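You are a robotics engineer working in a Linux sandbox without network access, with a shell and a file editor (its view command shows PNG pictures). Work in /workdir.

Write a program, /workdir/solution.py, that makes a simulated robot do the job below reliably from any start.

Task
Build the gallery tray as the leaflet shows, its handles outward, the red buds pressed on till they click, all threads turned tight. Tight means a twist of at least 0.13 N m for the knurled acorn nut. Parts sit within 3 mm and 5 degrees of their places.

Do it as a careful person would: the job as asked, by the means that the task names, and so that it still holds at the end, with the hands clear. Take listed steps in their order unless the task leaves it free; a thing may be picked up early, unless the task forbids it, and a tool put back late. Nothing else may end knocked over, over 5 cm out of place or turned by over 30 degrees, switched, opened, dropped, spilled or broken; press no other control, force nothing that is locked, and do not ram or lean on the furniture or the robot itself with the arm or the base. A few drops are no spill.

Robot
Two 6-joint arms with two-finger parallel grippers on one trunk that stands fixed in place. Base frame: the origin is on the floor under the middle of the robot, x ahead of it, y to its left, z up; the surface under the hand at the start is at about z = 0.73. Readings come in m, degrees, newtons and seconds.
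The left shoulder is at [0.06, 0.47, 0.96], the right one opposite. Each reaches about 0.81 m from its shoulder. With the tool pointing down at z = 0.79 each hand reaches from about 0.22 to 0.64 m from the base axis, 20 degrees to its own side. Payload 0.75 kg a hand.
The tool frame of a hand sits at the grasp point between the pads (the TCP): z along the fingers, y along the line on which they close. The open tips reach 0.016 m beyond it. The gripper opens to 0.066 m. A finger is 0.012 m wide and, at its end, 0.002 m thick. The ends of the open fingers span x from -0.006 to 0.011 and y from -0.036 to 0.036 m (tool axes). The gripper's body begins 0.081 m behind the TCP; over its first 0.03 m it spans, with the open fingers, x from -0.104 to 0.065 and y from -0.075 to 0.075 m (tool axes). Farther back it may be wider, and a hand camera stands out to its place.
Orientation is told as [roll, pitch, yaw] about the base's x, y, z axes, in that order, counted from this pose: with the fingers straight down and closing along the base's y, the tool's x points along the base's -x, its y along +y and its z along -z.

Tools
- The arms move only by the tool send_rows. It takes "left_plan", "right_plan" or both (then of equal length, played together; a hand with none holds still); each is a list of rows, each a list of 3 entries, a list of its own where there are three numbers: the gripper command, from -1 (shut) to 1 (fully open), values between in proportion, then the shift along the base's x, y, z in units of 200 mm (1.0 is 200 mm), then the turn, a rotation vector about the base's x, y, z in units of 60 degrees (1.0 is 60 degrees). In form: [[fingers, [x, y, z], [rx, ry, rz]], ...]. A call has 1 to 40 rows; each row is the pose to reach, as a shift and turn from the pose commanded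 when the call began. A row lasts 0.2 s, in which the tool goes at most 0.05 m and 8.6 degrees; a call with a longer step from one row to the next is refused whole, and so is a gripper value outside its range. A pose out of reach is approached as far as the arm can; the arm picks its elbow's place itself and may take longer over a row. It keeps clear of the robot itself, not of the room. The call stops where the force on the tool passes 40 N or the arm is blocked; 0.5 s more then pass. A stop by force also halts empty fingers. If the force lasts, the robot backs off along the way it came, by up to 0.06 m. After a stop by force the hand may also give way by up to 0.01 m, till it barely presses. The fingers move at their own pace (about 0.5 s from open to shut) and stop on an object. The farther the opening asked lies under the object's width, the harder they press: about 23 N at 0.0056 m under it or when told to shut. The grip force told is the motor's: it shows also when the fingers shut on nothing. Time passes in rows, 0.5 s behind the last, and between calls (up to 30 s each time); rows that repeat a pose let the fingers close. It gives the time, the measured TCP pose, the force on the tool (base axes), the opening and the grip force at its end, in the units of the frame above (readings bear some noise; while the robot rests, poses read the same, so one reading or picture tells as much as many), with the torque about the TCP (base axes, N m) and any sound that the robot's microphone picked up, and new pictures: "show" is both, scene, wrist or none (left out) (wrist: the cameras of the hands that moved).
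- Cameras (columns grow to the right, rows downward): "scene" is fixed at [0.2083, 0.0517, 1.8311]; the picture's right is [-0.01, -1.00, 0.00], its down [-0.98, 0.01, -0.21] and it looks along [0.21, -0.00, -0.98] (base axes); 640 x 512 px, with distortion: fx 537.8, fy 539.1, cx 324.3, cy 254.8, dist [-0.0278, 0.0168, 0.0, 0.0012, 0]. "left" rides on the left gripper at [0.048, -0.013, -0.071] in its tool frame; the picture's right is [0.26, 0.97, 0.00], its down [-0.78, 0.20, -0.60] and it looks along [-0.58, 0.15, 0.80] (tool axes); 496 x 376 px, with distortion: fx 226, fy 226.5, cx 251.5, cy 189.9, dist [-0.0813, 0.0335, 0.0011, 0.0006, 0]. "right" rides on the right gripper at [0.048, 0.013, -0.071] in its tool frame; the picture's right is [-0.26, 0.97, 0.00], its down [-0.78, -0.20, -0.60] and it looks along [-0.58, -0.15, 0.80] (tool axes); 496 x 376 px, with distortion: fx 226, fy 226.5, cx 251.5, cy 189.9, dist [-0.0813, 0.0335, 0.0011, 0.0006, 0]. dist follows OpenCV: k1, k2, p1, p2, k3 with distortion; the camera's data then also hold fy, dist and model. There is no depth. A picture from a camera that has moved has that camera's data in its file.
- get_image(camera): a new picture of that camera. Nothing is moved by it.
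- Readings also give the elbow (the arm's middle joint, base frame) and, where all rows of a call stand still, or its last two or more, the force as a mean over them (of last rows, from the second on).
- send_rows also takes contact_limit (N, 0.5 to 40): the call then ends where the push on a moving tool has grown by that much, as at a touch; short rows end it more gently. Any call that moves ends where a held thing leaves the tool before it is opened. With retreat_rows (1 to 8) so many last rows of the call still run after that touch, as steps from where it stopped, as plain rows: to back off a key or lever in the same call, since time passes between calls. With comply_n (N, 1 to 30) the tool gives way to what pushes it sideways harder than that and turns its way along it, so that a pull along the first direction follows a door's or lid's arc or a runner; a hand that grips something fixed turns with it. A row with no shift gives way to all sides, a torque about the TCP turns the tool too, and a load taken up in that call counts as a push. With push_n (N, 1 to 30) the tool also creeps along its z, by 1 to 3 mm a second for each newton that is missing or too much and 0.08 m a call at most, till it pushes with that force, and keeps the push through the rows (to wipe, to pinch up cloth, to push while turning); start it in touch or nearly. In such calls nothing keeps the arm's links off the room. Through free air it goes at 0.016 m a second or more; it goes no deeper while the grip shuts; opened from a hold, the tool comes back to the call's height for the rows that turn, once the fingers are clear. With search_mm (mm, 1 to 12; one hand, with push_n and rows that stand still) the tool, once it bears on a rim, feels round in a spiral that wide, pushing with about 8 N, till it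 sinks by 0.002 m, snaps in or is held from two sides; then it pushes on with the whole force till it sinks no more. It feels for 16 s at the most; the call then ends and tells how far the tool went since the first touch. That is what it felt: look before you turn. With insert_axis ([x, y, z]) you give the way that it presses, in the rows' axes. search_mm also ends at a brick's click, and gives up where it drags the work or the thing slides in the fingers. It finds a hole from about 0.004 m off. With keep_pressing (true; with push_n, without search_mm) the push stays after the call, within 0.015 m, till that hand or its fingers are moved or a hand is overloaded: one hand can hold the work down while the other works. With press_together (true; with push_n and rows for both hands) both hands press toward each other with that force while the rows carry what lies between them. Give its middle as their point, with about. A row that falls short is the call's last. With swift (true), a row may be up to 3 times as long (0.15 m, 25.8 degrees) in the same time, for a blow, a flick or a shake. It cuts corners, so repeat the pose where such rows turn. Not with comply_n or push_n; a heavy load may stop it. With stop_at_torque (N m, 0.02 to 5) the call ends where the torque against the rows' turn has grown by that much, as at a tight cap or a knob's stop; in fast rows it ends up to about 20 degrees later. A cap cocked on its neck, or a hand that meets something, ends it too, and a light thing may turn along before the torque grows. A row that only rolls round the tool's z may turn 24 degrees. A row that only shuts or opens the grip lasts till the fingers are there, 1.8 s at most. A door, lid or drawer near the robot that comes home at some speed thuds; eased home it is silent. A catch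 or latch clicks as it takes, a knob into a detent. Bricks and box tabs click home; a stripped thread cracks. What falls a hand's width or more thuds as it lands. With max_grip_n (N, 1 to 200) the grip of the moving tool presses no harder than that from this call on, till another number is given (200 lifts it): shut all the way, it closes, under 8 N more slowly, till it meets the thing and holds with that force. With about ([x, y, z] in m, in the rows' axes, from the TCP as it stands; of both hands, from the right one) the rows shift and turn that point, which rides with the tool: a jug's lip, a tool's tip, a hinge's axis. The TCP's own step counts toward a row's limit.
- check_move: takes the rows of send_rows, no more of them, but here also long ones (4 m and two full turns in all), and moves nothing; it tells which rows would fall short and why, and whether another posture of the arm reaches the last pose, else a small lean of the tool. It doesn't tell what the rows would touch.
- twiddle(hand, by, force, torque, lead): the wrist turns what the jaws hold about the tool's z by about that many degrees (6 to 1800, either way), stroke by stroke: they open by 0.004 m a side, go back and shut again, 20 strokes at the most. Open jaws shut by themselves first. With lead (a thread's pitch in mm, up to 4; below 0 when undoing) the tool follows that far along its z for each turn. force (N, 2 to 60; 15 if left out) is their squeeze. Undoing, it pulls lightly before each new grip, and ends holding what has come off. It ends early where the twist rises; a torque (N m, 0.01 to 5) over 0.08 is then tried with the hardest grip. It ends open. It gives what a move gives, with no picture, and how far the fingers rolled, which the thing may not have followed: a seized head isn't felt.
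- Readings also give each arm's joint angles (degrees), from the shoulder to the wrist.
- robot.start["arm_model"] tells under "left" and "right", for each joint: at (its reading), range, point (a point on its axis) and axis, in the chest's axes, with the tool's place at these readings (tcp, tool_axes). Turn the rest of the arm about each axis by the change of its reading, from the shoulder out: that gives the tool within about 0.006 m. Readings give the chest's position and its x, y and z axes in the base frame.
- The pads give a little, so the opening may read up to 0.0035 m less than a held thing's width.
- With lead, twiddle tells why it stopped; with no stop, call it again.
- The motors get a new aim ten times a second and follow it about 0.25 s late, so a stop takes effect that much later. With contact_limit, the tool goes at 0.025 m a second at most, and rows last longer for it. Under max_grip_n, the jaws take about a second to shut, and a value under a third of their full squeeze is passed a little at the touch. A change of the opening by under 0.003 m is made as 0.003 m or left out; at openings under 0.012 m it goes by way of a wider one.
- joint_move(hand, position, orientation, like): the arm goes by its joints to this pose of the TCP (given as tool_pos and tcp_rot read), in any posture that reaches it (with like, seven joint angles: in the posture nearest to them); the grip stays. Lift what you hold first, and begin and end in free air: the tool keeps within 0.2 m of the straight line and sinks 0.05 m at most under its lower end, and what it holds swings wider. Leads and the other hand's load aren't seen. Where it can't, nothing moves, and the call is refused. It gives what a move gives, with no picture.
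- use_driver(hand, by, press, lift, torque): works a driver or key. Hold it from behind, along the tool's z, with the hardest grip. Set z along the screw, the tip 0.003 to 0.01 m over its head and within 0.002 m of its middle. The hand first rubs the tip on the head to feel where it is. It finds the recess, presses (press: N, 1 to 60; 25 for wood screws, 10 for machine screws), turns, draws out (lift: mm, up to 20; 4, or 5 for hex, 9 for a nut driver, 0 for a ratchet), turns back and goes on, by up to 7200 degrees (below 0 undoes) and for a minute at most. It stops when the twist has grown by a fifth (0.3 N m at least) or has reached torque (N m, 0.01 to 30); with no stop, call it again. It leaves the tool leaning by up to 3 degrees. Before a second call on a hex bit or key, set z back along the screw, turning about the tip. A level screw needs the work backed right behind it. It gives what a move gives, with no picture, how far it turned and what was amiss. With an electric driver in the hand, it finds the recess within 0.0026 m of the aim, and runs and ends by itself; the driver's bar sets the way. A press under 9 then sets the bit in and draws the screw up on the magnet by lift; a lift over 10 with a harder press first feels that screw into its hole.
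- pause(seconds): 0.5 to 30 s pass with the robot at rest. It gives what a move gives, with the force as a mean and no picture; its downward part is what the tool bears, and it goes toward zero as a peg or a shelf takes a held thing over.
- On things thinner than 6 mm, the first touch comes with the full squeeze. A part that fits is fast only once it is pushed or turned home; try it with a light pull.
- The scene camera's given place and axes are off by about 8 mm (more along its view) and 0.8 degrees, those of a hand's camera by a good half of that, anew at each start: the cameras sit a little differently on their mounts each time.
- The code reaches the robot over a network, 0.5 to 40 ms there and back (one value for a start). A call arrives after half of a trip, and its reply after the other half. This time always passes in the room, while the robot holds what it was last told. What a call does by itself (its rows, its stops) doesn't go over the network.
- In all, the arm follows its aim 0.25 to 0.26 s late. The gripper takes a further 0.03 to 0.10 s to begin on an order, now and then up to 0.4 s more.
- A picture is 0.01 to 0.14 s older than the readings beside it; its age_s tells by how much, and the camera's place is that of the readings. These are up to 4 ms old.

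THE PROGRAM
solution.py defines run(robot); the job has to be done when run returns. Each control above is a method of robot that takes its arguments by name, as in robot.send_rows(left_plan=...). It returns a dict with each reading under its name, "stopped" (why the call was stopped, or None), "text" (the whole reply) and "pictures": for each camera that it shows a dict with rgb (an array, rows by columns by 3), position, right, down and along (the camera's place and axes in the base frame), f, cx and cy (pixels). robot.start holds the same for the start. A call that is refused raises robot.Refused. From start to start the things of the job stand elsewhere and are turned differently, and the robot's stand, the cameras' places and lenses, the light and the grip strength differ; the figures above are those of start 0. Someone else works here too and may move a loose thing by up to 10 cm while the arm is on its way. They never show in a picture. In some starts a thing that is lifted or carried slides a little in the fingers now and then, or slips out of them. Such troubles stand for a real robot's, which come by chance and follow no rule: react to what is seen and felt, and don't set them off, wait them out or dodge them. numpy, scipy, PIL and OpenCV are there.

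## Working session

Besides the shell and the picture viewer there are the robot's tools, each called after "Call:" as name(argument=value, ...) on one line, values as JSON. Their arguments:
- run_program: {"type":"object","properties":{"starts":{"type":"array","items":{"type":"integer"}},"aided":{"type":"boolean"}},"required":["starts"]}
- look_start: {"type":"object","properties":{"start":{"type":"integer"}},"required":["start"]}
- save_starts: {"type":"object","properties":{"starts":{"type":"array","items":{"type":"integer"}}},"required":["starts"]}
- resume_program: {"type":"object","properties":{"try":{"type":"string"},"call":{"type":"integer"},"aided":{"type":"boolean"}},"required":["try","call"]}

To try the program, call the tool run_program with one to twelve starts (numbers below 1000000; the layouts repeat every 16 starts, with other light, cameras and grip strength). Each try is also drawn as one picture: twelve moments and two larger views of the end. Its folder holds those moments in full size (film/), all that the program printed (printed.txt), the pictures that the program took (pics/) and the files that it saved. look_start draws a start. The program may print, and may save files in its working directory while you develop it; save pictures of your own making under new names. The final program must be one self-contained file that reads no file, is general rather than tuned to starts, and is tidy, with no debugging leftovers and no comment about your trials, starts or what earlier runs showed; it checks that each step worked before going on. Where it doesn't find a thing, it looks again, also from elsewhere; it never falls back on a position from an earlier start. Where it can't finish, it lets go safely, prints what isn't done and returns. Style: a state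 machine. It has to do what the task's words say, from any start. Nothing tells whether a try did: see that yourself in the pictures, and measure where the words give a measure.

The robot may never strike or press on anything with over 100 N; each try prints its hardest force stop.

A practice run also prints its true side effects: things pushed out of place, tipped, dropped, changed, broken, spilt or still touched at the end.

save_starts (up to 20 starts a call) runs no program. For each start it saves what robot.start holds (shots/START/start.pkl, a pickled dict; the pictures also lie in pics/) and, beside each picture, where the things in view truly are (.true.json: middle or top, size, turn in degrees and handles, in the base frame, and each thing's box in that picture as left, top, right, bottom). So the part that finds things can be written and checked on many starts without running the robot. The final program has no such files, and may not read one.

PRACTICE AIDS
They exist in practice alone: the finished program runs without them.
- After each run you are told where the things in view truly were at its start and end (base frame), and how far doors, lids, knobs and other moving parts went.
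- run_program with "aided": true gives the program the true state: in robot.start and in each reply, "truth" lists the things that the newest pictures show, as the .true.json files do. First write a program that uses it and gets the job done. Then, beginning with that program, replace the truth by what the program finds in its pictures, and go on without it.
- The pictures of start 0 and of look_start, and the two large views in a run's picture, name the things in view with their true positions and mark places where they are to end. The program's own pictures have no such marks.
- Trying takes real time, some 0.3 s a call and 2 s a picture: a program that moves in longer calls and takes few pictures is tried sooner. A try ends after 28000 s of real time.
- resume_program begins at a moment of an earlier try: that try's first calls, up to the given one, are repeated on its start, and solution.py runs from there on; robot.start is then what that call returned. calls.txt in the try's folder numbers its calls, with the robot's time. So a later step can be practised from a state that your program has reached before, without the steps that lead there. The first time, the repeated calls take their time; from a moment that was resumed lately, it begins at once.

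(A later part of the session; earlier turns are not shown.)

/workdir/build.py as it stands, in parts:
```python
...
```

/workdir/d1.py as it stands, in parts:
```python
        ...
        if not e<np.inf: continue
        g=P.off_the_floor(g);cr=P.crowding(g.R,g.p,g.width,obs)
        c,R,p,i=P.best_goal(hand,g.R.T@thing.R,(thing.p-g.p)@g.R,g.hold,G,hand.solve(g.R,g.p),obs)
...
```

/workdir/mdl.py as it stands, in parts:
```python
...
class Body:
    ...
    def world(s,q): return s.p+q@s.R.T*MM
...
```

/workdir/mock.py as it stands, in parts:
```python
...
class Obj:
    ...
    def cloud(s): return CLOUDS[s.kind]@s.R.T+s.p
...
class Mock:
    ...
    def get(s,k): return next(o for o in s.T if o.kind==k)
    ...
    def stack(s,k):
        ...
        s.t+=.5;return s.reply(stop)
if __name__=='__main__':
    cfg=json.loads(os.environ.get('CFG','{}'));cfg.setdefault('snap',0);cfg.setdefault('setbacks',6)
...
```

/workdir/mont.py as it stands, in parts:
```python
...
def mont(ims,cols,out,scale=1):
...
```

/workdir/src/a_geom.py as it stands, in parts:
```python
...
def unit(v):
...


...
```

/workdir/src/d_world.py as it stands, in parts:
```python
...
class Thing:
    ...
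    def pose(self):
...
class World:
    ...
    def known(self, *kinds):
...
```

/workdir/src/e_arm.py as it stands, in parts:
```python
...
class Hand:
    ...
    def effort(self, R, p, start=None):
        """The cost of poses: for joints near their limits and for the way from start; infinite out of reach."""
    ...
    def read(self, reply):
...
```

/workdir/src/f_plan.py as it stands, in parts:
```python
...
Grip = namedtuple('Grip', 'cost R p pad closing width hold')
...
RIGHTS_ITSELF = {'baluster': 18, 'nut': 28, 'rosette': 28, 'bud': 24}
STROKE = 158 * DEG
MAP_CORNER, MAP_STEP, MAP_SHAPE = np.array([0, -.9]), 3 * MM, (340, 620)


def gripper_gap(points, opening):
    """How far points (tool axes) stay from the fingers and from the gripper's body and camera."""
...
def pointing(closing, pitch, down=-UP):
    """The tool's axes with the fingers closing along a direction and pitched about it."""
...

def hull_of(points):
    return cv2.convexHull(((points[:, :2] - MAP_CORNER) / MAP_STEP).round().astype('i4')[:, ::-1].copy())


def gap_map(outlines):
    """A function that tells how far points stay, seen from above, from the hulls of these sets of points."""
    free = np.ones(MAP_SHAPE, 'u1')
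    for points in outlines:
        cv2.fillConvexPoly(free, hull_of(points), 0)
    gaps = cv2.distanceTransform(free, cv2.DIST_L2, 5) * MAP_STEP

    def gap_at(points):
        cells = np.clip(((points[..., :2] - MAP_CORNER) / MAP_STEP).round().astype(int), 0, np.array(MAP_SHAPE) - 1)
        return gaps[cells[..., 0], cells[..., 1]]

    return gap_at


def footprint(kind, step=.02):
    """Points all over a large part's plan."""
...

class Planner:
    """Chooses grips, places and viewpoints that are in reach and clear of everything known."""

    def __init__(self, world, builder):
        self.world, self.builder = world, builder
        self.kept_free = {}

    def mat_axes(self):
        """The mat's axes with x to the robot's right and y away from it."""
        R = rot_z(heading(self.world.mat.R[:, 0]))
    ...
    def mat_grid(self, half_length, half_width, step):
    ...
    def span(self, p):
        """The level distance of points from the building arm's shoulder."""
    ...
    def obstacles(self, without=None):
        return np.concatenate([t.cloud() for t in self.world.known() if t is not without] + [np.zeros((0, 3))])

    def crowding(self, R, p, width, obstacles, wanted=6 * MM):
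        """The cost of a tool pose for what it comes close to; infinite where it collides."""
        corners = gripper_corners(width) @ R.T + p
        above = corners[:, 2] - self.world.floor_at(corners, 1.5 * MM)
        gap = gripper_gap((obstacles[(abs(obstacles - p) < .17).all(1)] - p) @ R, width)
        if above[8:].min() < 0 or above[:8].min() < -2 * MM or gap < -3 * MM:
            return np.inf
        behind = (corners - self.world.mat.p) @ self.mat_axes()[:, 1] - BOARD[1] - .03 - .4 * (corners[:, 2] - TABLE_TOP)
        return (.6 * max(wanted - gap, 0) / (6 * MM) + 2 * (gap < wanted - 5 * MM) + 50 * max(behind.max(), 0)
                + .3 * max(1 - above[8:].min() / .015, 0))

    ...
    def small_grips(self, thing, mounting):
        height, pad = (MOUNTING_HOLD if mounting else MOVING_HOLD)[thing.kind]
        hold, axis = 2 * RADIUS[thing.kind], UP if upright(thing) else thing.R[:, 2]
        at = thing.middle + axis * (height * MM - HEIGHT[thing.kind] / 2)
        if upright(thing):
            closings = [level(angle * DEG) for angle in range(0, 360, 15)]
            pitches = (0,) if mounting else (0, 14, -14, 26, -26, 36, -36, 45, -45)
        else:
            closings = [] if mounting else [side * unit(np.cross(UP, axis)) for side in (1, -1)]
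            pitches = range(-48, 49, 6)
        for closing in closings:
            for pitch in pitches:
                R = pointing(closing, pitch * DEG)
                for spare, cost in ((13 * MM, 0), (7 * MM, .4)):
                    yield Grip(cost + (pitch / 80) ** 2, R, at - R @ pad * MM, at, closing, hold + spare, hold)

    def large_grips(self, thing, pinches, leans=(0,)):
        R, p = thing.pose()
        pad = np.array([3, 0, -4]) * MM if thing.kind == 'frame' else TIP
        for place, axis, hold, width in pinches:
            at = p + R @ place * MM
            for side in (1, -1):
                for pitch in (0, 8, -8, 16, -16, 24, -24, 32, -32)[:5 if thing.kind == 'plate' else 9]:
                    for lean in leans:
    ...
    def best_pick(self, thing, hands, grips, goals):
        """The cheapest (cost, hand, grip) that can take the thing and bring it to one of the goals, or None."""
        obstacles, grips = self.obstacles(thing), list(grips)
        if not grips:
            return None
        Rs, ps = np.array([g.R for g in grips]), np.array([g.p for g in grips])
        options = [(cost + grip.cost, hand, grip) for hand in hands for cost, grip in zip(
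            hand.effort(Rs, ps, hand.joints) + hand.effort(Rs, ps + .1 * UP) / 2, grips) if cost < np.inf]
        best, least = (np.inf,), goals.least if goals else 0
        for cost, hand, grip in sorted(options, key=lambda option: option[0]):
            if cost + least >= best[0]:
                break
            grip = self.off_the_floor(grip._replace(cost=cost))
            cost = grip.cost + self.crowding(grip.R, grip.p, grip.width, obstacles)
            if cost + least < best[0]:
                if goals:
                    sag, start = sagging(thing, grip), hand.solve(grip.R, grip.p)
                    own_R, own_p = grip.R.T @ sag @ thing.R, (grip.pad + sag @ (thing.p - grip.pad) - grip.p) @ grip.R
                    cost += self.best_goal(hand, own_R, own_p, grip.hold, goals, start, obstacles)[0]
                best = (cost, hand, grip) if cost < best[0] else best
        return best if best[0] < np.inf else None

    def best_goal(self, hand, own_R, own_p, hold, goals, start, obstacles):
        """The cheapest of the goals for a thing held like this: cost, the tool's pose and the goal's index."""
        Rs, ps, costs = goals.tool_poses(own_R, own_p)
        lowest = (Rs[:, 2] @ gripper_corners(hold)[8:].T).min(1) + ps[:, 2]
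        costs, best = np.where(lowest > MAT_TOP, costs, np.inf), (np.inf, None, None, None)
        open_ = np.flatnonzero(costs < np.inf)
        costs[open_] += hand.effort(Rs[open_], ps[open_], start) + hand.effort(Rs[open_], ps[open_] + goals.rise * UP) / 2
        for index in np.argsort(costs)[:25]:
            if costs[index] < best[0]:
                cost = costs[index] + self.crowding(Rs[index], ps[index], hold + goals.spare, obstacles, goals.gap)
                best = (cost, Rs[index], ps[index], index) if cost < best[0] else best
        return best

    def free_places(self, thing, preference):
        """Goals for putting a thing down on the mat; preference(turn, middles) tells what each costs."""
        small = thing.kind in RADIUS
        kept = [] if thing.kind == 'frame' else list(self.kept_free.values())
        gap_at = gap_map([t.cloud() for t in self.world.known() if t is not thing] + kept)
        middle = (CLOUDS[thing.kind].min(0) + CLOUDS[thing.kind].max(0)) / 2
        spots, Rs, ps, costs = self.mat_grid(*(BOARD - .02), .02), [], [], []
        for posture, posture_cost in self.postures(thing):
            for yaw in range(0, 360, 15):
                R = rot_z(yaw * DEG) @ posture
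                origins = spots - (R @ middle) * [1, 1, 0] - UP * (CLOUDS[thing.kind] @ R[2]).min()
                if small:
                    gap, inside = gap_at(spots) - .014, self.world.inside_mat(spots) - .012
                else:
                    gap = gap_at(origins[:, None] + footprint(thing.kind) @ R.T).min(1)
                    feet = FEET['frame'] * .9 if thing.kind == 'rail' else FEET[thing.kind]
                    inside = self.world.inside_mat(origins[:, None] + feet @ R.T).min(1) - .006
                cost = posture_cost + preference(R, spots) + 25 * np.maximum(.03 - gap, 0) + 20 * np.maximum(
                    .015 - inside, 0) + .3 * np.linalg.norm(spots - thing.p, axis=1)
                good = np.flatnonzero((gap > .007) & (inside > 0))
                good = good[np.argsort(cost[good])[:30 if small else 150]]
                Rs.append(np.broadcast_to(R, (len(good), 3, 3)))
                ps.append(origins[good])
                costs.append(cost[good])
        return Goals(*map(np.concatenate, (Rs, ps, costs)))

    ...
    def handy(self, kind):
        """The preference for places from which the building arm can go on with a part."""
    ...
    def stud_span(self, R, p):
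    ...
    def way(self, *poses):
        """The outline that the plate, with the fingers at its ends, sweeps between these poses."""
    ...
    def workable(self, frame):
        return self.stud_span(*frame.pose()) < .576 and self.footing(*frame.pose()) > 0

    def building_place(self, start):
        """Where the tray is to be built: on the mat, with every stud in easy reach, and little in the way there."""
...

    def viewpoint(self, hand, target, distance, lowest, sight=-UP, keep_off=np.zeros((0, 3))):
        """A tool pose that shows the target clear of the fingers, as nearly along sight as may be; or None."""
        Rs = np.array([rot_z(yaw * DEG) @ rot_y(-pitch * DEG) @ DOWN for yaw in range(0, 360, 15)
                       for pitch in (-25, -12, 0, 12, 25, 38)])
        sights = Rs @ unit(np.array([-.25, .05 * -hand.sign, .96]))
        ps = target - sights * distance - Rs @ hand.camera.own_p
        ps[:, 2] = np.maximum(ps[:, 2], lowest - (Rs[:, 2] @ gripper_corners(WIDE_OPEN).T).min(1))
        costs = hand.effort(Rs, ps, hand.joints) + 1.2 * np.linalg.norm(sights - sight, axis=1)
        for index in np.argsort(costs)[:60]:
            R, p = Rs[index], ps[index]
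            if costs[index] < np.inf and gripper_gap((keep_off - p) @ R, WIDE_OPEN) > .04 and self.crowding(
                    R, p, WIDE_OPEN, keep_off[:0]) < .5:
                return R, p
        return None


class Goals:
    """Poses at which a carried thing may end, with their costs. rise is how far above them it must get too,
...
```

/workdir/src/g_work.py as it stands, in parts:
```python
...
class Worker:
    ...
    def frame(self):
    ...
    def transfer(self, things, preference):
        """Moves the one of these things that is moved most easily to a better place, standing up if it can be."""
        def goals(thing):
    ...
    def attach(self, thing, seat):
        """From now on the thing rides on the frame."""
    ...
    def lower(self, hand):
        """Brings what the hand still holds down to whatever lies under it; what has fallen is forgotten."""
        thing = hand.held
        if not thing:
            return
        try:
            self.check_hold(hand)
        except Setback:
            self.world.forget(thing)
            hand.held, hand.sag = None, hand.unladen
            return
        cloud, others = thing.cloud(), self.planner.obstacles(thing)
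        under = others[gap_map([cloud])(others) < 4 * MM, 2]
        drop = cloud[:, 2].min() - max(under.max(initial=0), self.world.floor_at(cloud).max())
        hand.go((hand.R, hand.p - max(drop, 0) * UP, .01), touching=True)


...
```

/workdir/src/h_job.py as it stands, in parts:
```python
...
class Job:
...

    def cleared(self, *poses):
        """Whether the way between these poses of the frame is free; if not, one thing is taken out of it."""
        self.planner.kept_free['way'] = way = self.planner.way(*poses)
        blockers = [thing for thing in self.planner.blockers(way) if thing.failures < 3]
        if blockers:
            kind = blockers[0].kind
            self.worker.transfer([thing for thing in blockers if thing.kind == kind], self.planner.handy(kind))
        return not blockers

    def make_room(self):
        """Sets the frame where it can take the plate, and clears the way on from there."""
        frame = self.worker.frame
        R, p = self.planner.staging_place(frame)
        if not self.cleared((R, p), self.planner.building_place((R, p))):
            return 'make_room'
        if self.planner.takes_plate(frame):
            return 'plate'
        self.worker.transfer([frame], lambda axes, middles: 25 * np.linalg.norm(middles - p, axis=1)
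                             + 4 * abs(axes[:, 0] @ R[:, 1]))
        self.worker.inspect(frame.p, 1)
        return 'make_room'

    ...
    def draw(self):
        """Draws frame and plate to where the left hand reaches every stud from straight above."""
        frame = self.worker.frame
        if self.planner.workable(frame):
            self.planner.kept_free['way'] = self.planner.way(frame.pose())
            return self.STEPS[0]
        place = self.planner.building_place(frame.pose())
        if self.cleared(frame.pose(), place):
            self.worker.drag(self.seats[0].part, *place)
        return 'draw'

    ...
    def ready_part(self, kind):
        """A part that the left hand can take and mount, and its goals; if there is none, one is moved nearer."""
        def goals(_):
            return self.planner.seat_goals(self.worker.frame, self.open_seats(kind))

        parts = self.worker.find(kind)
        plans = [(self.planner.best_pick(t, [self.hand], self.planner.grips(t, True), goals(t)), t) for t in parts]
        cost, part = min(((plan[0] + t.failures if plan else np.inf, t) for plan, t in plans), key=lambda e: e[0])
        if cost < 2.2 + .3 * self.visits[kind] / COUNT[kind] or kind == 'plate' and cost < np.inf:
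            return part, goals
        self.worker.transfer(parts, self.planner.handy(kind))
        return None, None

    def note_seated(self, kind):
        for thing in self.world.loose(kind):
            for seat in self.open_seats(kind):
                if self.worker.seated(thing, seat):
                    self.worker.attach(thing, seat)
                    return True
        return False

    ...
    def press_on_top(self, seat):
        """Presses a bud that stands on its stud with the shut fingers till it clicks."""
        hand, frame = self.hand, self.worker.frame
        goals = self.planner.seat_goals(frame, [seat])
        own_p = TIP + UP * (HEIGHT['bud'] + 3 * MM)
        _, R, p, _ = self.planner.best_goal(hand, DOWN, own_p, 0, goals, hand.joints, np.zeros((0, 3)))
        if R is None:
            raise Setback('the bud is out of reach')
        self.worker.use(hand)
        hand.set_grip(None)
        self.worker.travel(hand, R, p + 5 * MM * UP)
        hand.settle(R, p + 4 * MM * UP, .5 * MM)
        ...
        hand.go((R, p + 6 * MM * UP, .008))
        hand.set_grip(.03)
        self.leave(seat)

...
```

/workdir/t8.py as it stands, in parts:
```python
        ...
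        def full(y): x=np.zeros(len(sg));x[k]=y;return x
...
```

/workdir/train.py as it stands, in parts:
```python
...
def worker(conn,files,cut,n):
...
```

```bash
cd /workdir && python - <<'E'
s=open('src/f_plan.py').read()
s=s.replace('''class Planner:
    """Chooses''','''class Obstacles:
    """Points on the things that a hand has to keep clear of, and a map of their heights."""

    def __init__(self, clouds):
        self.points = np.concatenate(clouds + [np.zeros((0, 3))])
        heights = np.full(MAP_SHAPE, MAT_TOP)
        np.maximum.at(heights, cells_of(self.points), self.points[:, 2])
        self.heights = cv2.dilate(heights, np.ones((11, 11)))

    def under_body(self, Rs, ps):
        """For tool poses, how far the gripper's body stays above everything."""
        points = (BODY_FACE @ Rs.transpose(0, 2, 1)) + ps[:, None]
        return (points[..., 2] - self.heights[cells_of(points)]).min(1)


class Planner:
    """Chooses''')
s=s.replace('''def hull_of(points):
    return cv2.convexHull(((points[:, :2] - MAP_CORNER) / MAP_STEP).round().astype('i4')[:, ::-1].copy())
''','''def cells_of(points):
    cells = np.clip(((points[..., :2] - MAP_CORNER) / MAP_STEP).round().astype('i4'), 0, np.array(MAP_SHAPE) - 1)
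    return cells[..., 0], cells[..., 1]


def hull_of(points):
    return cv2.convexHull(np.stack(cells_of(points)[::-1], 1).astype('i4'))
''')
s=s.replace('''    gaps = cv2.distanceTransform(free, cv2.DIST_L2, 5) * MAP_STEP

    def gap_at(points):
        cells = np.clip(((points[..., :2] - MAP_CORNER) / MAP_STEP).round().astype(int), 0, np.array(MAP_SHAPE) - 1)
        return gaps[cells[..., 0], cells[..., 1]]

    return gap_at
''','''    gaps = cv2.distanceTransform(free, cv2.DIST_L2, 5) * MAP_STEP
    return lambda points: gaps[cells_of(points)]
''')
s=s.replace('''MAP_CORNER, MAP_STEP''','''BODY_FACE = np.array([(x, y, -80) for x in (-100, -60, -20, 20, 60) for y in (-70, -25, 25, 70)]
                     + [(65, y, -59) for y in (-25, 25)]) * MM
MAP_CORNER, MAP_STEP''',1)
s=s.replace('''        return np.concatenate([t.cloud() for t in self.world.known() if t is not without] + [np.zeros((0, 3))])
''','''        return Obstacles([t.cloud() for t in self.world.known() if t is not without])
''')
s=s.replace('''        gap = gripper_gap((obstacles[(abs(obstacles - p) < .17).all(1)] - p) @ R, width)''','''        gap = gripper_gap((points[(abs(points - p) < .17).all(1)] - p) @ R, width)''')
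s=s.replace("def crowding(self, R, p, width, obstacles, wanted","def crowding(self, R, p, width, points, wanted")
s=s.replace('''            cost = grip.cost + self.crowding(grip.R, grip.p, grip.width, obstacles)
''','''            cost = grip.cost + self.crowding(grip.R, grip.p, grip.width, obstacles.points)
            if thing.kind == 'handle':
                loop = thing.cloud()[CLOUDS['handle'][:, 2] > 10 * MM]
                cost += 600 * max(2 * MM - gripper_gap((loop - grip.p) @ grip.R, grip.width), 0)
''')
s=s.replace('''        costs[open_] += hand.effort(Rs[open_], ps[open_], start) + hand.effort(Rs[open_], ps[open_] + goals.rise * UP) / 2
        for index in np.argsort(costs)[:25]:
            if costs[index] < best[0]:
                cost = costs[index] + self.crowding(Rs[index], ps[index], hold + goals.spare, obstacles, goals.gap)
''','''        costs[open_] += hand.effort(Rs[open_], ps[open_], start)
        open_ = np.flatnonzero(costs < np.inf)
        costs[open_] += hand.effort(Rs[open_], ps[open_] + goals.rise * UP) / 2
        costs[open_] += 150 * np.maximum(4 * MM - obstacles.under_body(Rs[open_], ps[open_]), 0)
        for index in np.argsort(costs)[:40]:
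            if costs[index] < best[0]:
                cost = costs[index] + self.crowding(Rs[index], ps[index], hold + goals.spare, obstacles.points,
                                                    goals.gap)
''')
s=s.replace('''                good = good[np.argsort(cost[good])[:30 if small else 150]]
''','''                ranks = np.unique((np.linspace(0, 1, 45 if small else 150) ** 2 * len(good)).astype(int))[:-1]
                good = good[np.argsort(cost[good])[ranks]]
''')
s=s.replace("return Goals(*map(np.concatenate, (Rs, ps, costs)))","return Goals(*map(np.concatenate, (Rs, ps, costs)), spare=(6 if thing.kind == 'handle' else 10) * MM)")
open('src/f_plan.py','w').write(s)
s=open('src/g_work.py').read()
s=s.replace("cloud, others = thing.cloud(), self.planner.obstacles(thing)","cloud, others = thing.cloud(), self.planner.obstacles(thing).points")
open('src/g_work.py','w').write(s)
s=open('src/h_job.py').read()
s=s.replace("hand.joints, np.zeros((0, 3)))","hand.joints, Obstacles([]))")
open('src/h_job.py','w').write(s)
E
sed -i 's/g.width,obs)$/g.width,obs.points)/' d1.py; python build.py; python d1.py mk/21/ck/0675.pkl bud | grep -v crinf | cut -c1-170; python d1.py mk/18/ck/0644.pkl bud | cut -c1-170;  python d1.py mk/19/ck/0240.pkl rail | grep -v crinf| cut -c1-170 | head -30
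```

```text
416016 v/w1.pkl
[0.39 0.48 0.75] [-0.06  1.   -0.  ]
5040 0.0036772156465942315
left [ 0.  0. -1.] [-1.   -0.06  0.  ] g0.00 e0.05 cr2.69 goal2.71 (array([0.39, 0.5 , 0.75]), 90, array([-0.,  0., -1.]))
left [ 0.01 -0.1  -0.99] [-1.   -0.06  0.  ] g0.01 e0.02 cr0.21 goal2.69 (array([0.54, 0.48, 0.75]), 90, array([ 0.01, -0.1 , -0.99]))
left [ 0.01 -0.21 -0.98] [-1.   -0.06  0.  ] g0.02 e0.01 cr0.00 goal2.51 (array([0.39, 0.48, 0.75]), 90, array([ 0.01, -0.21, -0.98]))
left [ 0.02 -0.31 -0.95] [-1.   -0.06  0.  ] g0.05 e0.03 cr0.00 goal1.15 (array([0.35, 0.08, 0.74]), 24, array([ 0.62,  0.41, -0.67]))
left [ 0.03 -0.41 -0.91] [-1.   -0.06  0.  ] g0.09 e0.04 cr0.00 goal1.10 (array([0.35, 0.08, 0.74]), 24, array([ 0.56,  0.37, -0.74]))
left [ 0.03 -0.5  -0.87] [-1.   -0.06  0.  ] g0.14 e0.06 cr0.00 goal0.84 (array([0.35, 0.08, 0.74]), 16, array([ 0.58,  0.39, -0.72]))
left [ 0.04 -0.59 -0.81] [-1.   -0.06  0.  ] g0.22 e0.07 cr0.00 goal0.59 (array([0.35, 0.09, 0.74]), 8, array([ 0.6 ,  0.4 , -0.69]))
left [ 0.04 -0.67 -0.74] [-1.   -0.06  0.  ] g0.30 e0.08 cr0.12 goal0.43 (array([0.35, 0.09, 0.74]), 0, array([ 0.62,  0.41, -0.67]))
left [ 0.05 -0.74 -0.67] [ 1.    0.06 -0.  ] g0.36 e0.46 cr0.10 goal0.59 (array([0.35, 0.09, 0.74]), 8, array([ 0.47,  0.31, -0.83]))
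left [ 0.04 -0.67 -0.74] [ 1.    0.06 -0.  ] g0.28 e0.45 cr0.00 goal0.60 (array([0.35, 0.09, 0.74]), 8, array([ 0.54,  0.36, -0.76]))
left [ 0.04 -0.59 -0.81] [ 1.    0.06 -0.  ] g0.20 e0.44 cr0.00 goal0.85 (array([0.35, 0.08, 0.74]), 16, array([ 0.51,  0.34, -0.79]))
left [ 0.03 -0.5  -0.87] [ 1.    0.06 -0.  ] g0.14 e0.43 cr0.00 goal1.10 (array([0.35, 0.08, 0.74]), 24, array([ 0.49,  0.33, -0.81]))
left [ 0.03 -0.41 -0.91] [ 1.    0.06 -0.  ] g0.09 e0.42 cr0.00 goal1.19 (array([0.35, 0.08, 0.74]), 24, array([ 0.56,  0.37, -0.74]))
left [ 0.02 -0.31 -0.95] [ 1.    0.06 -0.  ] g0.05 e0.40 cr0.00 goal2.51 (array([0.39, 0.48, 0.75]), 90, array([ 0.02, -0.31, -0.95]))
left [ 0.01 -0.21 -0.98] [ 1.    0.06 -0.  ] g0.02 e0.38 cr0.00 goal2.51 (array([0.39, 0.48, 0.75]), 90, array([ 0.01, -0.21, -0.98]))
left [ 0.01 -0.1  -0.99] [ 1.    0.06 -0.  ] g0.01 e0.36 cr0.00 goal2.51 (array([0.39, 0.48, 0.75]), 90, array([ 0.01, -0.1 , -0.99]))
left [ 0.  0. -1.] [ 1.    0.06 -0.  ] g0.00 e0.33 cr0.41 goal2.88 (array([0.34, 0.08, 0.75]), 90, array([ 0.,  0., -1.]))
[ 0.3  -0.01  0.74] [-0.01 -0.98 -0.18]
5040 0.028468551247701035
left [-0.01 -0.74 -0.67] [ 1.   -0.01  0.  ] g0.66 e0.39 crinf goalinf None
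left [-0.01 -0.67 -0.74] [ 1.   -0.01  0.  ] g0.58 e0.28 crinf goalinf None
left [-0.01 -0.59 -0.81] [ 1.   -0.01  0.  ] g0.50 e0.28 crinf goal3.01 (array([0.36, 0.09, 0.75]), 90, array([-0.52, -0.5 , -0.69]))
left [-0.01 -0.5  -0.87] [ 1.   -0.01  0.  ] g0.44 e0.15 crinf goal2.82 (array([0.36, 0.11, 0.75]), 90, array([-0.56, -0.32, -0.76]))
left [-0.01 -0.41 -0.91] [ 1.   -0.01  0.  ] g0.39 e0.12 crinf goal2.82 (array([0.38, 0.11, 0.75]), 90, array([-0.4 , -0.39, -0.83]))
left [-0.   -0.31 -0.95] [ 1.   -0.01  0.  ] g0.35 e0.14 crinf goal2.76 (array([0.36, 0.15, 0.75]), 90, array([-0.34, -0.33, -0.88]))
left [-0.   -0.21 -0.98] [ 1.   -0.01  0.  ] g0.32 e0.15 crinf goal2.73 (array([0.38, 0.15, 0.75]), 90, array([-0.27, -0.26, -0.93]))
left [-0.   -0.1  -0.99] [ 1.   -0.01  0.  ] g0.31 e0.16 crinf goal2.73 (array([0.38, 0.15, 0.75]), 90, array([-0.2 , -0.2 , -0.96]))
left [ 0.  0. -1.] [ 1.   -0.01  0.  ] g0.30 e0.27 crinf goal2.72 (array([0.38, 0.15, 0.75]), 90, array([-0.13, -0.12, -0.98]))
left [ 0.    0.1  -0.99] [ 1.   -0.01  0.  ] g0.31 e0.45 crinf goal2.71 (array([0.38, 0.15, 0.75]), 90, array([-0.05, -0.05, -1.  ]))
left [ 0.    0.21 -0.98] [-1.    0.01 -0.  ] g0.32 e1.10 crinf goal2.69 (array([0.38, 0.15, 0.75]), 90, array([ 0.02,  0.02, -1.  ]))
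left [ 0.    0.1  -0.99] [-1.    0.01 -0.  ] g0.31 e0.75 crinf goal2.71 (array([0.38, 0.15, 0.75]), 90, array([-0.05, -0.05, -1.  ]))
left [ 0.  0. -1.] [-1.    0.01 -0.  ] g0.30 e0.58 crinf goal2.75 (array([0.36, 0.15, 0.75]), 90, array([-0.13, -0.12, -0.98]))
left [-0.   -0.1  -0.99] [-1.    0.01 -0.  ] g0.31 e0.54 crinf goal2.83 (array([0.38, 0.11, 0.75]), 90, array([-0.2 , -0.2 , -0.96]))
left [-0.   -0.21 -0.98] [-1.    0.01 -0.  ] g0.32 e0.53 crinf goal2.87 (array([0.36, 0.11, 0.75]), 90, array([-0.33, -0.19, -0.93]))
left [-0.   -0.31 -0.95] [-1.    0.01 -0.  ] g0.35 e0.51 crinf goal2.90 (array([0.36, 0.09, 0.75]), 90, array([-0.34, -0.33, -0.88]))
left [-0.01 -0.41 -0.91] [-1.    0.01 -0.  ] g0.39 e0.49 crinf goal2.93 (array([0.34, 0.16, 0.75]), 90, array([ 0.4 ,  0.39, -0.83]))
left [-0.01 -0.5  -0.87] [-1.    0.01 -0.  ] g0.44 e0.53 crinf goal2.88 (array([0.34, 0.16, 0.75]), 90, array([ 0.46,  0.45, -0.76]))
left [-0.01 -0.59 -0.81] [-1.    0.01 -0.  ] g0.50 e0.56 crinf goalinf None
left [-0.01 -0.67 -0.74] [-1.    0.01 -0.  ] g0.58 e0.43 crinf goalinf None
left [-0.01 -0.74 -0.67] [-1.    0.01 -0.  ] g0.66 e0.55 crinf goalinf None
right [-0.01 -0.41 -0.91] [ 1.   -0.01  0.  ] g0.39 e0.83 crinf goal2.98 (array([0.34, 0.08, 0.75]), 90, array([ 0.4 ,  0.39, -0.83]))
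right [-0.   -0.31 -0.95] [ 1.   -0.01  0.  ] g0.35 e0.53 crinf goal3.02 (array([0.34, 0.08, 0.75]), 90, array([ 0.34,  0.33, -0.88]))
right [-0.   -0.21 -0.98] [ 1.   -0.01  0.  ] g0.32 e0.34 crinf goal3.14 (array([0.34, 0.08, 0.75]), 90, array([ 0.27,  0.26, -0.93]))
right [-0.   -0.1  -0.99] [ 1.   -0.01  0.  ] g0.31 e0.28 crinf goal3.23 (array([0.32, 0.04, 0.75]), 90, array([ 0.24,  0.14, -0.96]))
right [ 0.  0. -1.] [ 1.   -0.01  0.  ] g0.30 e0.28 crinf goal3.31 (array([0.32, 0.04, 0.75]), 90, array([ 0.16,  0.09, -0.98]))
right [ 0.    0.1  -0.99] [ 1.   -0.01  0.  ] g0.31 e0.27 crinf goal3.47 (array([0.32, 0.04, 0.75]), 90, array([ 0.06,  0.04, -1.  ]))
right [ 0.    0.21 -0.98] [ 1.   -0.01  0.  ] g0.32 e0.26 crinf goal3.91 (array([0.32, 0.02, 0.75]), 90, array([-0.03, -0.01, -1.  ]))
right [ 0.    0.31 -0.95] [ 1.   -0.01  0.  ] g0.35 e0.24 crinf goal3.68 (array([0.34, 0.05, 0.75]), 90, array([ 0.12,  0.07, -0.99]))
right [ 0.01  0.41 -0.91] [ 1.   -0.01  0.  ] g0.39 e0.28 crinf goal3.54 (array([0.34, 0.05, 0.75]), 90, array([ 0.21,  0.12, -0.97]))
right [ 0.01  0.5  -0.87] [ 1.   -0.01  0.  ] g0.44 e0.37 crinf goal1.10 (array([0.35, 0.06, 0.74]), 24, array([ 0.63,  0.35, -0.69]))
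right [ 0.01  0.59 -0.81] [ 1.   -0.01  0.  ] g0.50 e0.37 crinf goal0.96 (array([0.35, 0.06, 0.74]), 16, array([ 0.65,  0.37, -0.67]))
right [ 0.01  0.67 -0.74] [ 1.   -0.01  0.  ] g0.58 e0.27 crinf goal0.90 (array([0.35, 0.08, 0.74]), 16, array([ 0.01,  0.67, -0.74]))
right [ 0.01  0.74 -0.67] [ 1.   -0.01  0.  ] g0.66 e0.54 crinf goal0.68 (array([0.35, 0.06, 0.74]), 8, array([ 0.61,  0.34, -0.72]))
right [ 0.01  0.74 -0.67] [-1.    0.01 -0.  ] g0.66 e0.58 crinf goal0.90 (array([0.35, 0.06, 0.74]), 16, array([ 0.52,  0.29, -0.81]))
right [ 0.01  0.67 -0.74] [-1.    0.01 -0.  ] g0.58 e0.39 crinf goal1.00 (array([0.35, 0.06, 0.74]), 16, array([ 0.59,  0.33, -0.74]))
right [ 0.01  0.59 -0.81] [-1.    0.01 -0.  ] g0.50 e0.47 crinf goal1.11 (array([0.35, 0.06, 0.74]), 24, array([ 0.56,  0.32, -0.76]))
right [ 0.01  0.5  -0.87] [-1.    0.01 -0.  ] g0.44 e0.40 crinf goal3.18 (array([0.36, 0.09, 0.75]), 90, array([ 0.24,  0.24, -0.94]))
right [ 0.01  0.41 -0.91] [-1.    0.01 -0.  ] g0.39 e0.20 crinf goal3.24 (array([0.34, 0.05, 0.75]), 90, array([ 0.21,  0.12, -0.97]))
right [ 0.    0.31 -0.95] [-1.    0.01 -0.  ] g0.35 e0.14 crinf goal3.33 (array([0.34, 0.05, 0.75]), 90, array([ 0.12,  0.07, -0.99]))
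right [ 0.    0.21 -0.98] [-1.    0.01 -0.  ] g0.32 e0.12 crinf goal3.65 (array([0.34, 0.05, 0.75]), 90, array([ 0.03,  0.01, -1.  ]))
right [ 0.    0.1  -0.99] [-1.    0.01 -0.  ] g0.31 e0.12 crinf goal3.39 (array([0.32, 0.04, 0.75]), 90, array([ 0.06,  0.04, -1.  ]))
right [ 0.  0. -1.] [-1.    0.01 -0.  ] g0.30 e0.13 crinf goal3.26 (array([0.32, 0.04, 0.75]), 90, array([ 0.16,  0.09, -0.98]))
right [-0.   -0.1  -0.99] [-1.    0.01 -0.  ] g0.31 e0.14 crinf goal3.23 (array([0.32, 0.04, 0.75]), 90, array([ 0.24,  0.14, -0.96]))
right [-0.   -0.21 -0.98] [-1.    0.01 -0.  ] g0.32 e0.27 crinf goal3.12 (array([0.34, 0.08, 0.75]), 90, array([ 0.27,  0.26, -0.93]))
right [-0.   -0.31 -0.95] [-1.    0.01 -0.  ] g0.35 e0.47 crinf goal2.99 (array([0.34, 0.08, 0.75]), 90, array([ 0.34,  0.33, -0.88]))
[ 0.54 -0.25  0.75] [-0.  0.  1.]
0 inf
right [ 0. -0. -1.] [-1.  0. -0.] g0.00 e0.17 cr0.00 goalinf None
right [-0.   -0.14 -0.99] [-1.  0. -0.] g0.08 e0.15 cr0.00 goalinf None
right [ 0.    0.14 -0.99] [-1.  0. -0.] g0.08 e0.19 cr0.00 goalinf None
right [-0.   -0.28 -0.96] [-1.  0. -0.] g0.33 e0.14 cr0.00 goalinf None
right [ 0.    0.27 -0.96] [-1.  0. -0.] g0.33 e0.22 cr0.00 goalinf None
right [-0.   -0.41 -0.91] [-1.  0. -0.] g0.73 e0.13 cr0.00 goalinf None
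right [ 0.    0.41 -0.91] [-1.  0. -0.] g0.73 e0.25 cr0.00 goalinf None
right [-0.   -0.53 -0.85] [-1.  0. -0.] g1.31 e0.14 cr0.00 goalinf None
right [ 0.    0.53 -0.85] [-1.  0. -0.] g1.31 e0.28 cr0.00 goalinf None
right [ 0. -0. -1.] [ 1. -0.  0.] g0.00 e0.21 cr0.00 goalinf None
right [ 0.    0.14 -0.99] [ 1. -0.  0.] g0.08 e0.18 cr0.00 goalinf None
right [-0.   -0.14 -0.99] [ 1. -0.  0.] g0.08 e0.22 cr0.00 goalinf None
right [ 0.    0.27 -0.96] [ 1. -0.  0.] g0.33 e0.16 cr0.00 goalinf None
right [-0.   -0.28 -0.96] [ 1. -0.  0.] g0.33 e0.24 cr0.00 goalinf None
right [ 0.    0.41 -0.91] [ 1. -0.  0.] g0.73 e0.13 cr0.00 goalinf None
right [-0.   -0.41 -0.91] [ 1. -0.  0.] g0.73 e0.24 cr0.00 goalinf None
right [ 0.    0.53 -0.85] [ 1. -0.  0.] g1.31 e0.11 cr0.00 goalinf None
right [-0.   -0.53 -0.85] [ 1. -0.  0.] g1.31 e0.25 cr0.00 goalinf None
right [ 0.    0.14 -0.99] [-1.  0. -0.] g0.08 e0.66 cr0.00 goalinf None
right [ 0.    0.27 -0.96] [-1.  0. -0.] g0.33 e0.46 cr0.00 goalinf None
right [ 0.    0.41 -0.91] [-1.  0. -0.] g0.73 e0.43 cr0.00 goalinf None
right [ 0.    0.53 -0.85] [-1.  0. -0.] g1.31 e0.44 cr0.00 goalinf None
right [ 0.    0.14 -0.99] [ 1. -0.  0.] g0.08 e0.58 cr0.00 goalinf None
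right [ 0.    0.27 -0.96] [ 1. -0.  0.] g0.33 e0.39 cr0.00 goalinf None
right [ 0.    0.41 -0.91] [ 1. -0.  0.] g0.73 e0.35 cr0.00 goalinf None
right [ 0.    0.53 -0.85] [ 1. -0.  0.] g1.31 e0.36 cr0.07 goalinf None
right [ 0. -0. -1.] [ 0.  1. -0.] g0.00 e0.75 cr0.00 goalinf None
right [ 0.14 -0.   -0.99] [ 0.  1. -0.] g0.08 e0.26 cr0.00 goalinf None
```

```bash
cd /workdir && cat > plan.py <<'E'
"""plan drawings of checkpoints"""
import dev,sys,pickle,mont
from dev import *
try: from mock import Obj,Arm
except Exception: pass
COL=dict(frame=(0,0,0),plate=(0,0,160),rail=(0,160,200),handle=(120,120,120),baluster=(255,0,0),rosette=(200,0,200),nut=(0,170,255),bud=(0,0,255),mat=(0,160,0))
def plan(job,name=''):
    im=np.full((270,600,3),255,'u1');U=lambda p:np.stack([(.66-p[...,1])*520,(.73-p[...,0])*520],-1).astype('i4');W=job.world
    for y in(.47,-.47): cv2.circle(im,tuple(map(int,U(np.array([.06,y])))),int(.585*520),(200,200,200))
    for k in job.planner.kept_free.values(): cv2.polylines(im,[cv2.convexHull(U(k))],True,(255,220,180))
    for t in [W.mat]+W.known():
        if t is None: continue
        c=t.cloud()
        if t.kind in('mat','plate'): cv2.polylines(im,[cv2.convexHull(U(c))],True,COL[t.kind])
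        else:
            for u in U(c): im[np.clip(u[1],0,269),np.clip(u[0],0,599)]=COL[t.kind]
    cv2.putText(im,name+' '+job.state,(5,262),0,.45,(0,0,0));return im
if __name__=='__main__':
    mont.mont([plan(pickle.load(open(f,'rb'))[0],f[-22:]) for f in sys.argv[1:]],2,'v/m.png')
E
python plan.py mk/19/ck/0026.pkl mk/19/ck/0240.pkl mk/18/ck/0026.pkl mk/18/ck/0227.pkl
```

```text
(no output)
```

View /workdir/v/m.png

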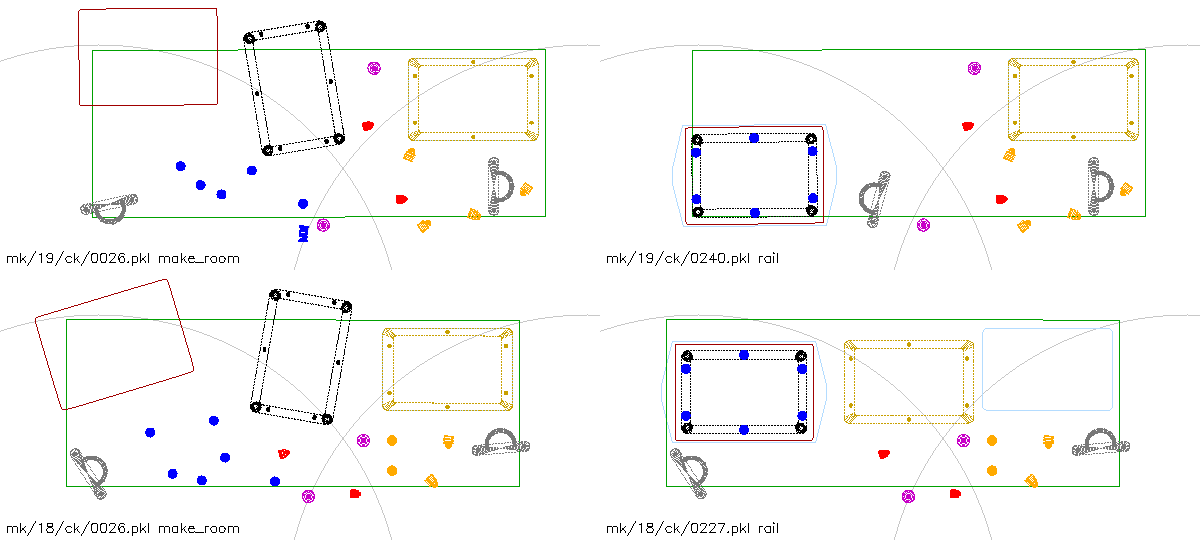

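```bash
cd /workdir && python - <<'E'
s=open('src/f_plan.py').read()
s=s.replace('''                    yield Grip(cost + (pitch / 80) ** 2, R, at - R @ pad * MM, at, closing, hold + spare, hold)
''','''                    yield Grip(cost + (pitch / 80) ** 2, R, at - R @ pad * MM, at, closing, hold + spare, hold)
        if not mounting and abs(axis[2]) < .6 and thing.kind != 'rosette':
            hold = HEIGHT[thing.kind]
            for closing in (axis, -axis):
                for pitch in (0, 14, -14, 26, -26):
                    R = pointing(unit(closing * [1, 1, 0]), pitch * DEG)
                    yield Grip(1 + abs(pitch) / 60, R, thing.middle - R @ pad * MM, thing.middle, closing,
                               hold + 10 * MM, hold)
''')
s=s.replace('''        kept = [] if thing.kind == 'frame' else list(self.kept_free.values())
''','''        kept = [outline for name, outline in self.kept_free.items() if thing.kind not in ('frame', name)]
''')
s=s.replace('''    def viewpoint(self,''','''    def relay_place(self, tray):
        """The outline of the place where the right hand is to lay the rail for the left one."""
        R, spots, plan = self.mat_axes(), self.mat_grid(*(BOARD - [.115, .075]), .015), footprint('rail')
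        gap = gap_map([self.way(tray), self.kept_free.get('battens', tray[1][None])])(spots[:, None] + plan @ R.T).min(1)
        stretch = self.span((spots + .115 * R[:, 0]) * [1, -1, 1])
        costs = self.handy('rail')(R, spots) + 10 * np.maximum(stretch - .56, 0) + 60 * np.maximum(.025 - gap, 0)
        outlines = {k: spots[k] + plan * 1.1 @ R.T for k in np.argsort(costs)[:40]}
        return outlines[min(outlines, key=lambda k: costs[k] + .3 * len(self.blockers(outlines[k])))]

    def viewpoint(self,''')
open('src/f_plan.py','w').write(s)
s=open('src/h_job.py').read()
s=s.replace('''    def cleared(self, *poses):
        """Whether the way between these poses of the frame is free; if not, one thing is taken out of it."""
        self.planner.kept_free['way'] = way = self.planner.way(*poses)
        blockers = [thing for thing in self.planner.blockers(way) if thing.failures < 3]
''','''    def cleared(self, purpose, outline):
        """Whether nothing lies within an outline that is to be kept free; else one thing is taken out of it."""
        self.planner.kept_free[purpose] = outline
        blockers = [thing for thing in self.planner.blockers(outline) if thing.failures < 3]
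''')
s=s.replace('''        if not self.cleared((R, p), self.planner.building_place((R, p))):
            return 'make_room'
''','''        place = (R, p) if self.planner.stud_span(R, p) < STUD_REACH else self.planner.building_place((R, p))
        self.planner.kept_free['rail'] = self.planner.relay_place(place)
        if not self.cleared('way', self.planner.way((R, p), place)):
            return 'make_room'
''')
s=s.replace("if self.cleared(frame.pose(), place):","if self.cleared('way', self.planner.way(frame.pose(), place)):")
s=s.replace('''        self.worker.transfer(parts, self.planner.handy(kind))
        return None, None''','''        if kind != 'rail' or self.cleared('rail', self.planner.relay_place(self.worker.frame.pose())):
            self.worker.transfer(parts, self.planner.handy(kind))
        return None, None''')
s=s.replace('''                    self.worker.attach(thing, seat)
                    return True''','''                    self.worker.attach(thing, seat)
                    self.planner.kept_free.pop(kind, None)
                    return True''')
open('src/h_job.py','w').write(s)
s=open('src/f_plan.py').read()
s=s.replace("self.stud_span(*frame.pose()) < .576","self.stud_span(*frame.pose()) < STUD_REACH").replace("STROKE = 158 * DEG\n","STROKE = 158 * DEG\nSTUD_REACH = .576\n")
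open('src/f_plan.py','w').write(s)
E
python build.py; cat > mall.sh <<'E'
#!/bin/bash
# mock on layouts given (default all), two at a time
L=${@:-$(seq 16 31)}; echo $L | tr ' ' '\n' | CFG='{"steps":0}' xargs -P2 -I{} sh -c 'python mock.py {} > mk/o{}.txt 2>&1'
for i in $L; do cat mk/o$i.txt | grep -v "^\[\]\|The tray is built\|(call" | cut -c1-200 | head -${N:-12}; done
E
chmod +x mall.sh; time ./mall.sh
```

```text
417598 v/w1.pkl
# 16
  MOCK 257 hands close 0.19671678447775043
Setback in step "bud": there is no place for the bud.
state done calls 705 sim 1131s real 63s cpu 63s setbacks 1
# 17
  MOCK 64 left hits plate -1.1
  MOCK 218 hands close 0.19191225806027104
Setback in step "bud": there is no place for the bud.
state done calls 664 sim 1070s real 57s cpu 56s setbacks 1
# 18
Giving up: the step "bud" does not work out.
Not done: 1 x bud
state bud calls 894 sim 1277s real 77s cpu 76s setbacks 1
['bud']
# 19
  MOCK 37 hand in floor -0.0021302787202511775
  MOCK 116 left hits plate -1.5
Setback in step "baluster": there is no place for the baluster.
  MOCK 277 hands close 0.19147867142835961
state done calls 738 sim 1196s real 58s cpu 58s setbacks 1
# 20
  MOCK 52 left hits plate -1.0
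  MOCK 183 hand in floor -0.0024546041925219697
  MOCK 569 hand in floor -0.0029763238338637032
state done calls 644 sim 1026s real 54s cpu 53s setbacks 0
# 21
  MOCK 258 hands close 0.1950718512113014
Setback in step "bud": there is no place for the bud.
state done calls 697 sim 1119s real 61s cpu 60s setbacks 1
# 22
  MOCK 254 hands close 0.19226559787306688
Setback in step "nut": there is no place for the nut.
Setback in step "nut": there is no place for the nut.
Setback in step "bud": there is no place for the bud.
state done calls 732 sim 1175s real 68s cpu 68s setbacks 3
# 23
Setback in step "make_room": there is no place for the handle.
Setback in step "baluster": there is no place for the baluster.
Setback in step "rail": there is no place for the nut.
  MOCK 293 hands close 0.19936568551582304
  MOCK 642 hand in floor -0.00274186917374708
Giving up: the step "bud" does not work out.
Not done: 2 x bud
state bud calls 911 sim 1320s real 92s cpu 91s setbacks 4
['bud', 'bud']
# 24
  MOCK 64 left hits plate -1.0
  MOCK 230 hands close 0.1887976479073239
  MOCK 574 hand in floor -0.0020317765197542803
Setback in step "bud": there is no place for the bud.
Setback in step "bud": there is no place for the bud.
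state done calls 671 sim 1085s real 61s cpu 60s setbacks 2
# 25
  MOCK 52 left hits plate -1.1
  MOCK 228 hands close 0.19329881171570765
Giving up: the step "nut" does not work out.
Not done: 1 x nut, 2 x rosette, 2 x bud
state nut calls 854 sim 1117s real 82s cpu 81s setbacks 1
['rosette', 'rosette', 'nut', 'bud', 'bud']
# 26
Setback in step "baluster": there is no place for the baluster.
  MOCK 311 hands close 0.1948409281883369
state done calls 736 sim 1193s real 65s cpu 65s setbacks 1
# 27
  MOCK 75 left hits plate -1.5
  MOCK 231 hands close 0.19475379313917435
Setback in step "bud": there is no place for the bud.
Giving up: the step "bud" does not work out.
Not done: 1 x bud
state bud calls 850 sim 1222s real 81s cpu 80s setbacks 2
['bud']
# 28
  MOCK 221 hand in floor -0.002177294473971525
state done calls 665 sim 1053s real 58s cpu 57s setbacks 0
# 29
  MOCK 233 hand in floor -0.0023469505949585967
Setback in step "bud": there is no place for the bud.
Setback in step "bud": there is no place for the bud.
state done calls 680 sim 1085s real 67s cpu 66s setbacks 2
# 30
Setback in step "nut": there is no place for the nut.
state done calls 664 sim 1061s real 60s cpu 59s setbacks 1
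# 31
  MOCK 61 hand in floor -0.002248106486480994
  MOCK 101 left hits plate -1.2
Setback in step "baluster": there is no place for the baluster.
  MOCK 283 hands close 0.1929542017094015
  MOCK 632 hand in floor -0.0024250400830184704
state done calls 706 sim 1120s real 67s cpu 66s setbacks 1
real	9m27.385s
user	17m42.250s
sys	0m6.900s
```

```bash
cd /workdir && cat > tr <<'E'
#!/bin/bash
# tr dir from to [width]
awk -v a=$2 -v b=$3 '$1>=a&&$1<=b' $1/trace.txt | cut -c1-${4:-175}
E
chmod +x tr; mv tr trc; for n in 16 19 22; do c=$(grep -m1 "no place" mk/$n/trace.txt | awk '{print $1}'); ./trc mk/$n $((c-4)) $c; echo; done; for n in 18 25 27; do grep "pick \[" mk/$n/trace.txt | tail -4; done
```

```text
 671 1071.9       go l 1 [349.1  97.4 759. ] miss [-0.2 -0.2 -0. ] [-0.   0.  -0.1] T op28.8 Fz0 q [ 66  50  82 -40  70 132]
 672 1072.6       fingers [] -> 15.5
 672 1072.6   put_down [left]
 674 1082.8     go l 3 [360.7 201.9 776.8] miss [ 0.1  0.8 -0.3] [0.1 0.  0.1]  op15.5 Fz0 q [ 53  26 130 -95  30 -38]
 675 1082.8     look l 675 plat:1.00/82 bud*:0.95/30 | bud[-0.3  2.3  0.1]t8/8
 675 1082.8     SETBACK there is no place for the bud
 675 1082.8 free_hands []

 203  299.7       go l 1 [270.4  77.  748.2] miss [-0.  -0.1  0. ] [-0.  0.  0.]  op30.0 Fz0 q [ 75  38 109 -60  40 -55]
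 204  300.6       go l 1 [270.4  77.  744.2] miss [-0. -0. -0.] [ 0. -0. -0.] T op30.0 Fz0 q [ 75  39 109 -61  40 -55]
 205  301.3       fingers [] -> 15.4
 205  301.3   put_down [left]
 206  308.6     go l 3 [535.3 429.7 788.6] miss [ 0.  -0.2  0.1] [-0.1 -0.1 -0.1]  op15.4 Fz0 q [ -13   49   79   50   76 -129]
 207  308.6     look l 207 plat:0.99/146 fram:0.99/60 balu*:1.00/60 | frame[-0.9  1.3 -0. ]t0/0 baluster[-1.   1.3 -0.1]t173/174
 207  308.6     SETBACK there is no place for the baluster
 207  308.6 free_hands []

 334  487.4       go r 1 [ 418.1 -192.6  760.4] miss [-0.4 -0.2 -0.1] [-0.1 -0.   0. ]  op31.2 Fz0 q [ 52  40 101 -47  49 -60]
 335  488.3       go r 1 [ 418.1 -192.6  756.4] miss [-0.   0.4  0.1] [0. 0. 0.] T op31.2 Fz0 q [ 52  40 100 -47  49 -60]
 336  489.0       fingers [] -> 18.0
 336  489.0   put_down [right]
 337  494.9     go r 3 [351.1  73.  783.8] miss [-0.6  0.6  0.1] [ 0.1 -0.   0.1]  op18.0 Fz0 q [ 53  49  77  56  33 -90]
 338  494.9     look r 338 plat:0.97/133 rail:0.98/122 fram:0.94/78 nut*:1.00/62 | frame[-0.1  1.7  0.1]t0/0 nut[-0.5  1.7  0.1]t9/9
 338  494.9     SETBACK there is no place for the nut
 338  494.9 free_hands []

 841 1224.2   pick [bud@[363 140 748],[left,right],False]
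 855 1236.8   pick [bud@[364 141 748],[left,right],False]
 867 1247.6   pick [bud@[363 140 748],[left,right],False]
 879 1258.4   pick [bud@[364 140 748],[left,right],False]
 798 1061.9   pick [nut@[409 155 750],[left,right],False]
 812 1074.3   pick [nut@[410 155 750],[left,right],False]
 825 1086.2   pick [nut@[409 155 750],[left,right],False]
 837 1096.8   pick [nut@[409 154 750],[left,right],False]
 799 1170.2   pick [bud@[345 290 748],[left,right],False]
 811 1181.0   pick [bud@[346 290 748],[left,right],False]
 823 1191.8   pick [bud@[346 290 748],[left,right],False]
 835 1203.0   pick [bud@[346 290 748],[left,right],False]
```

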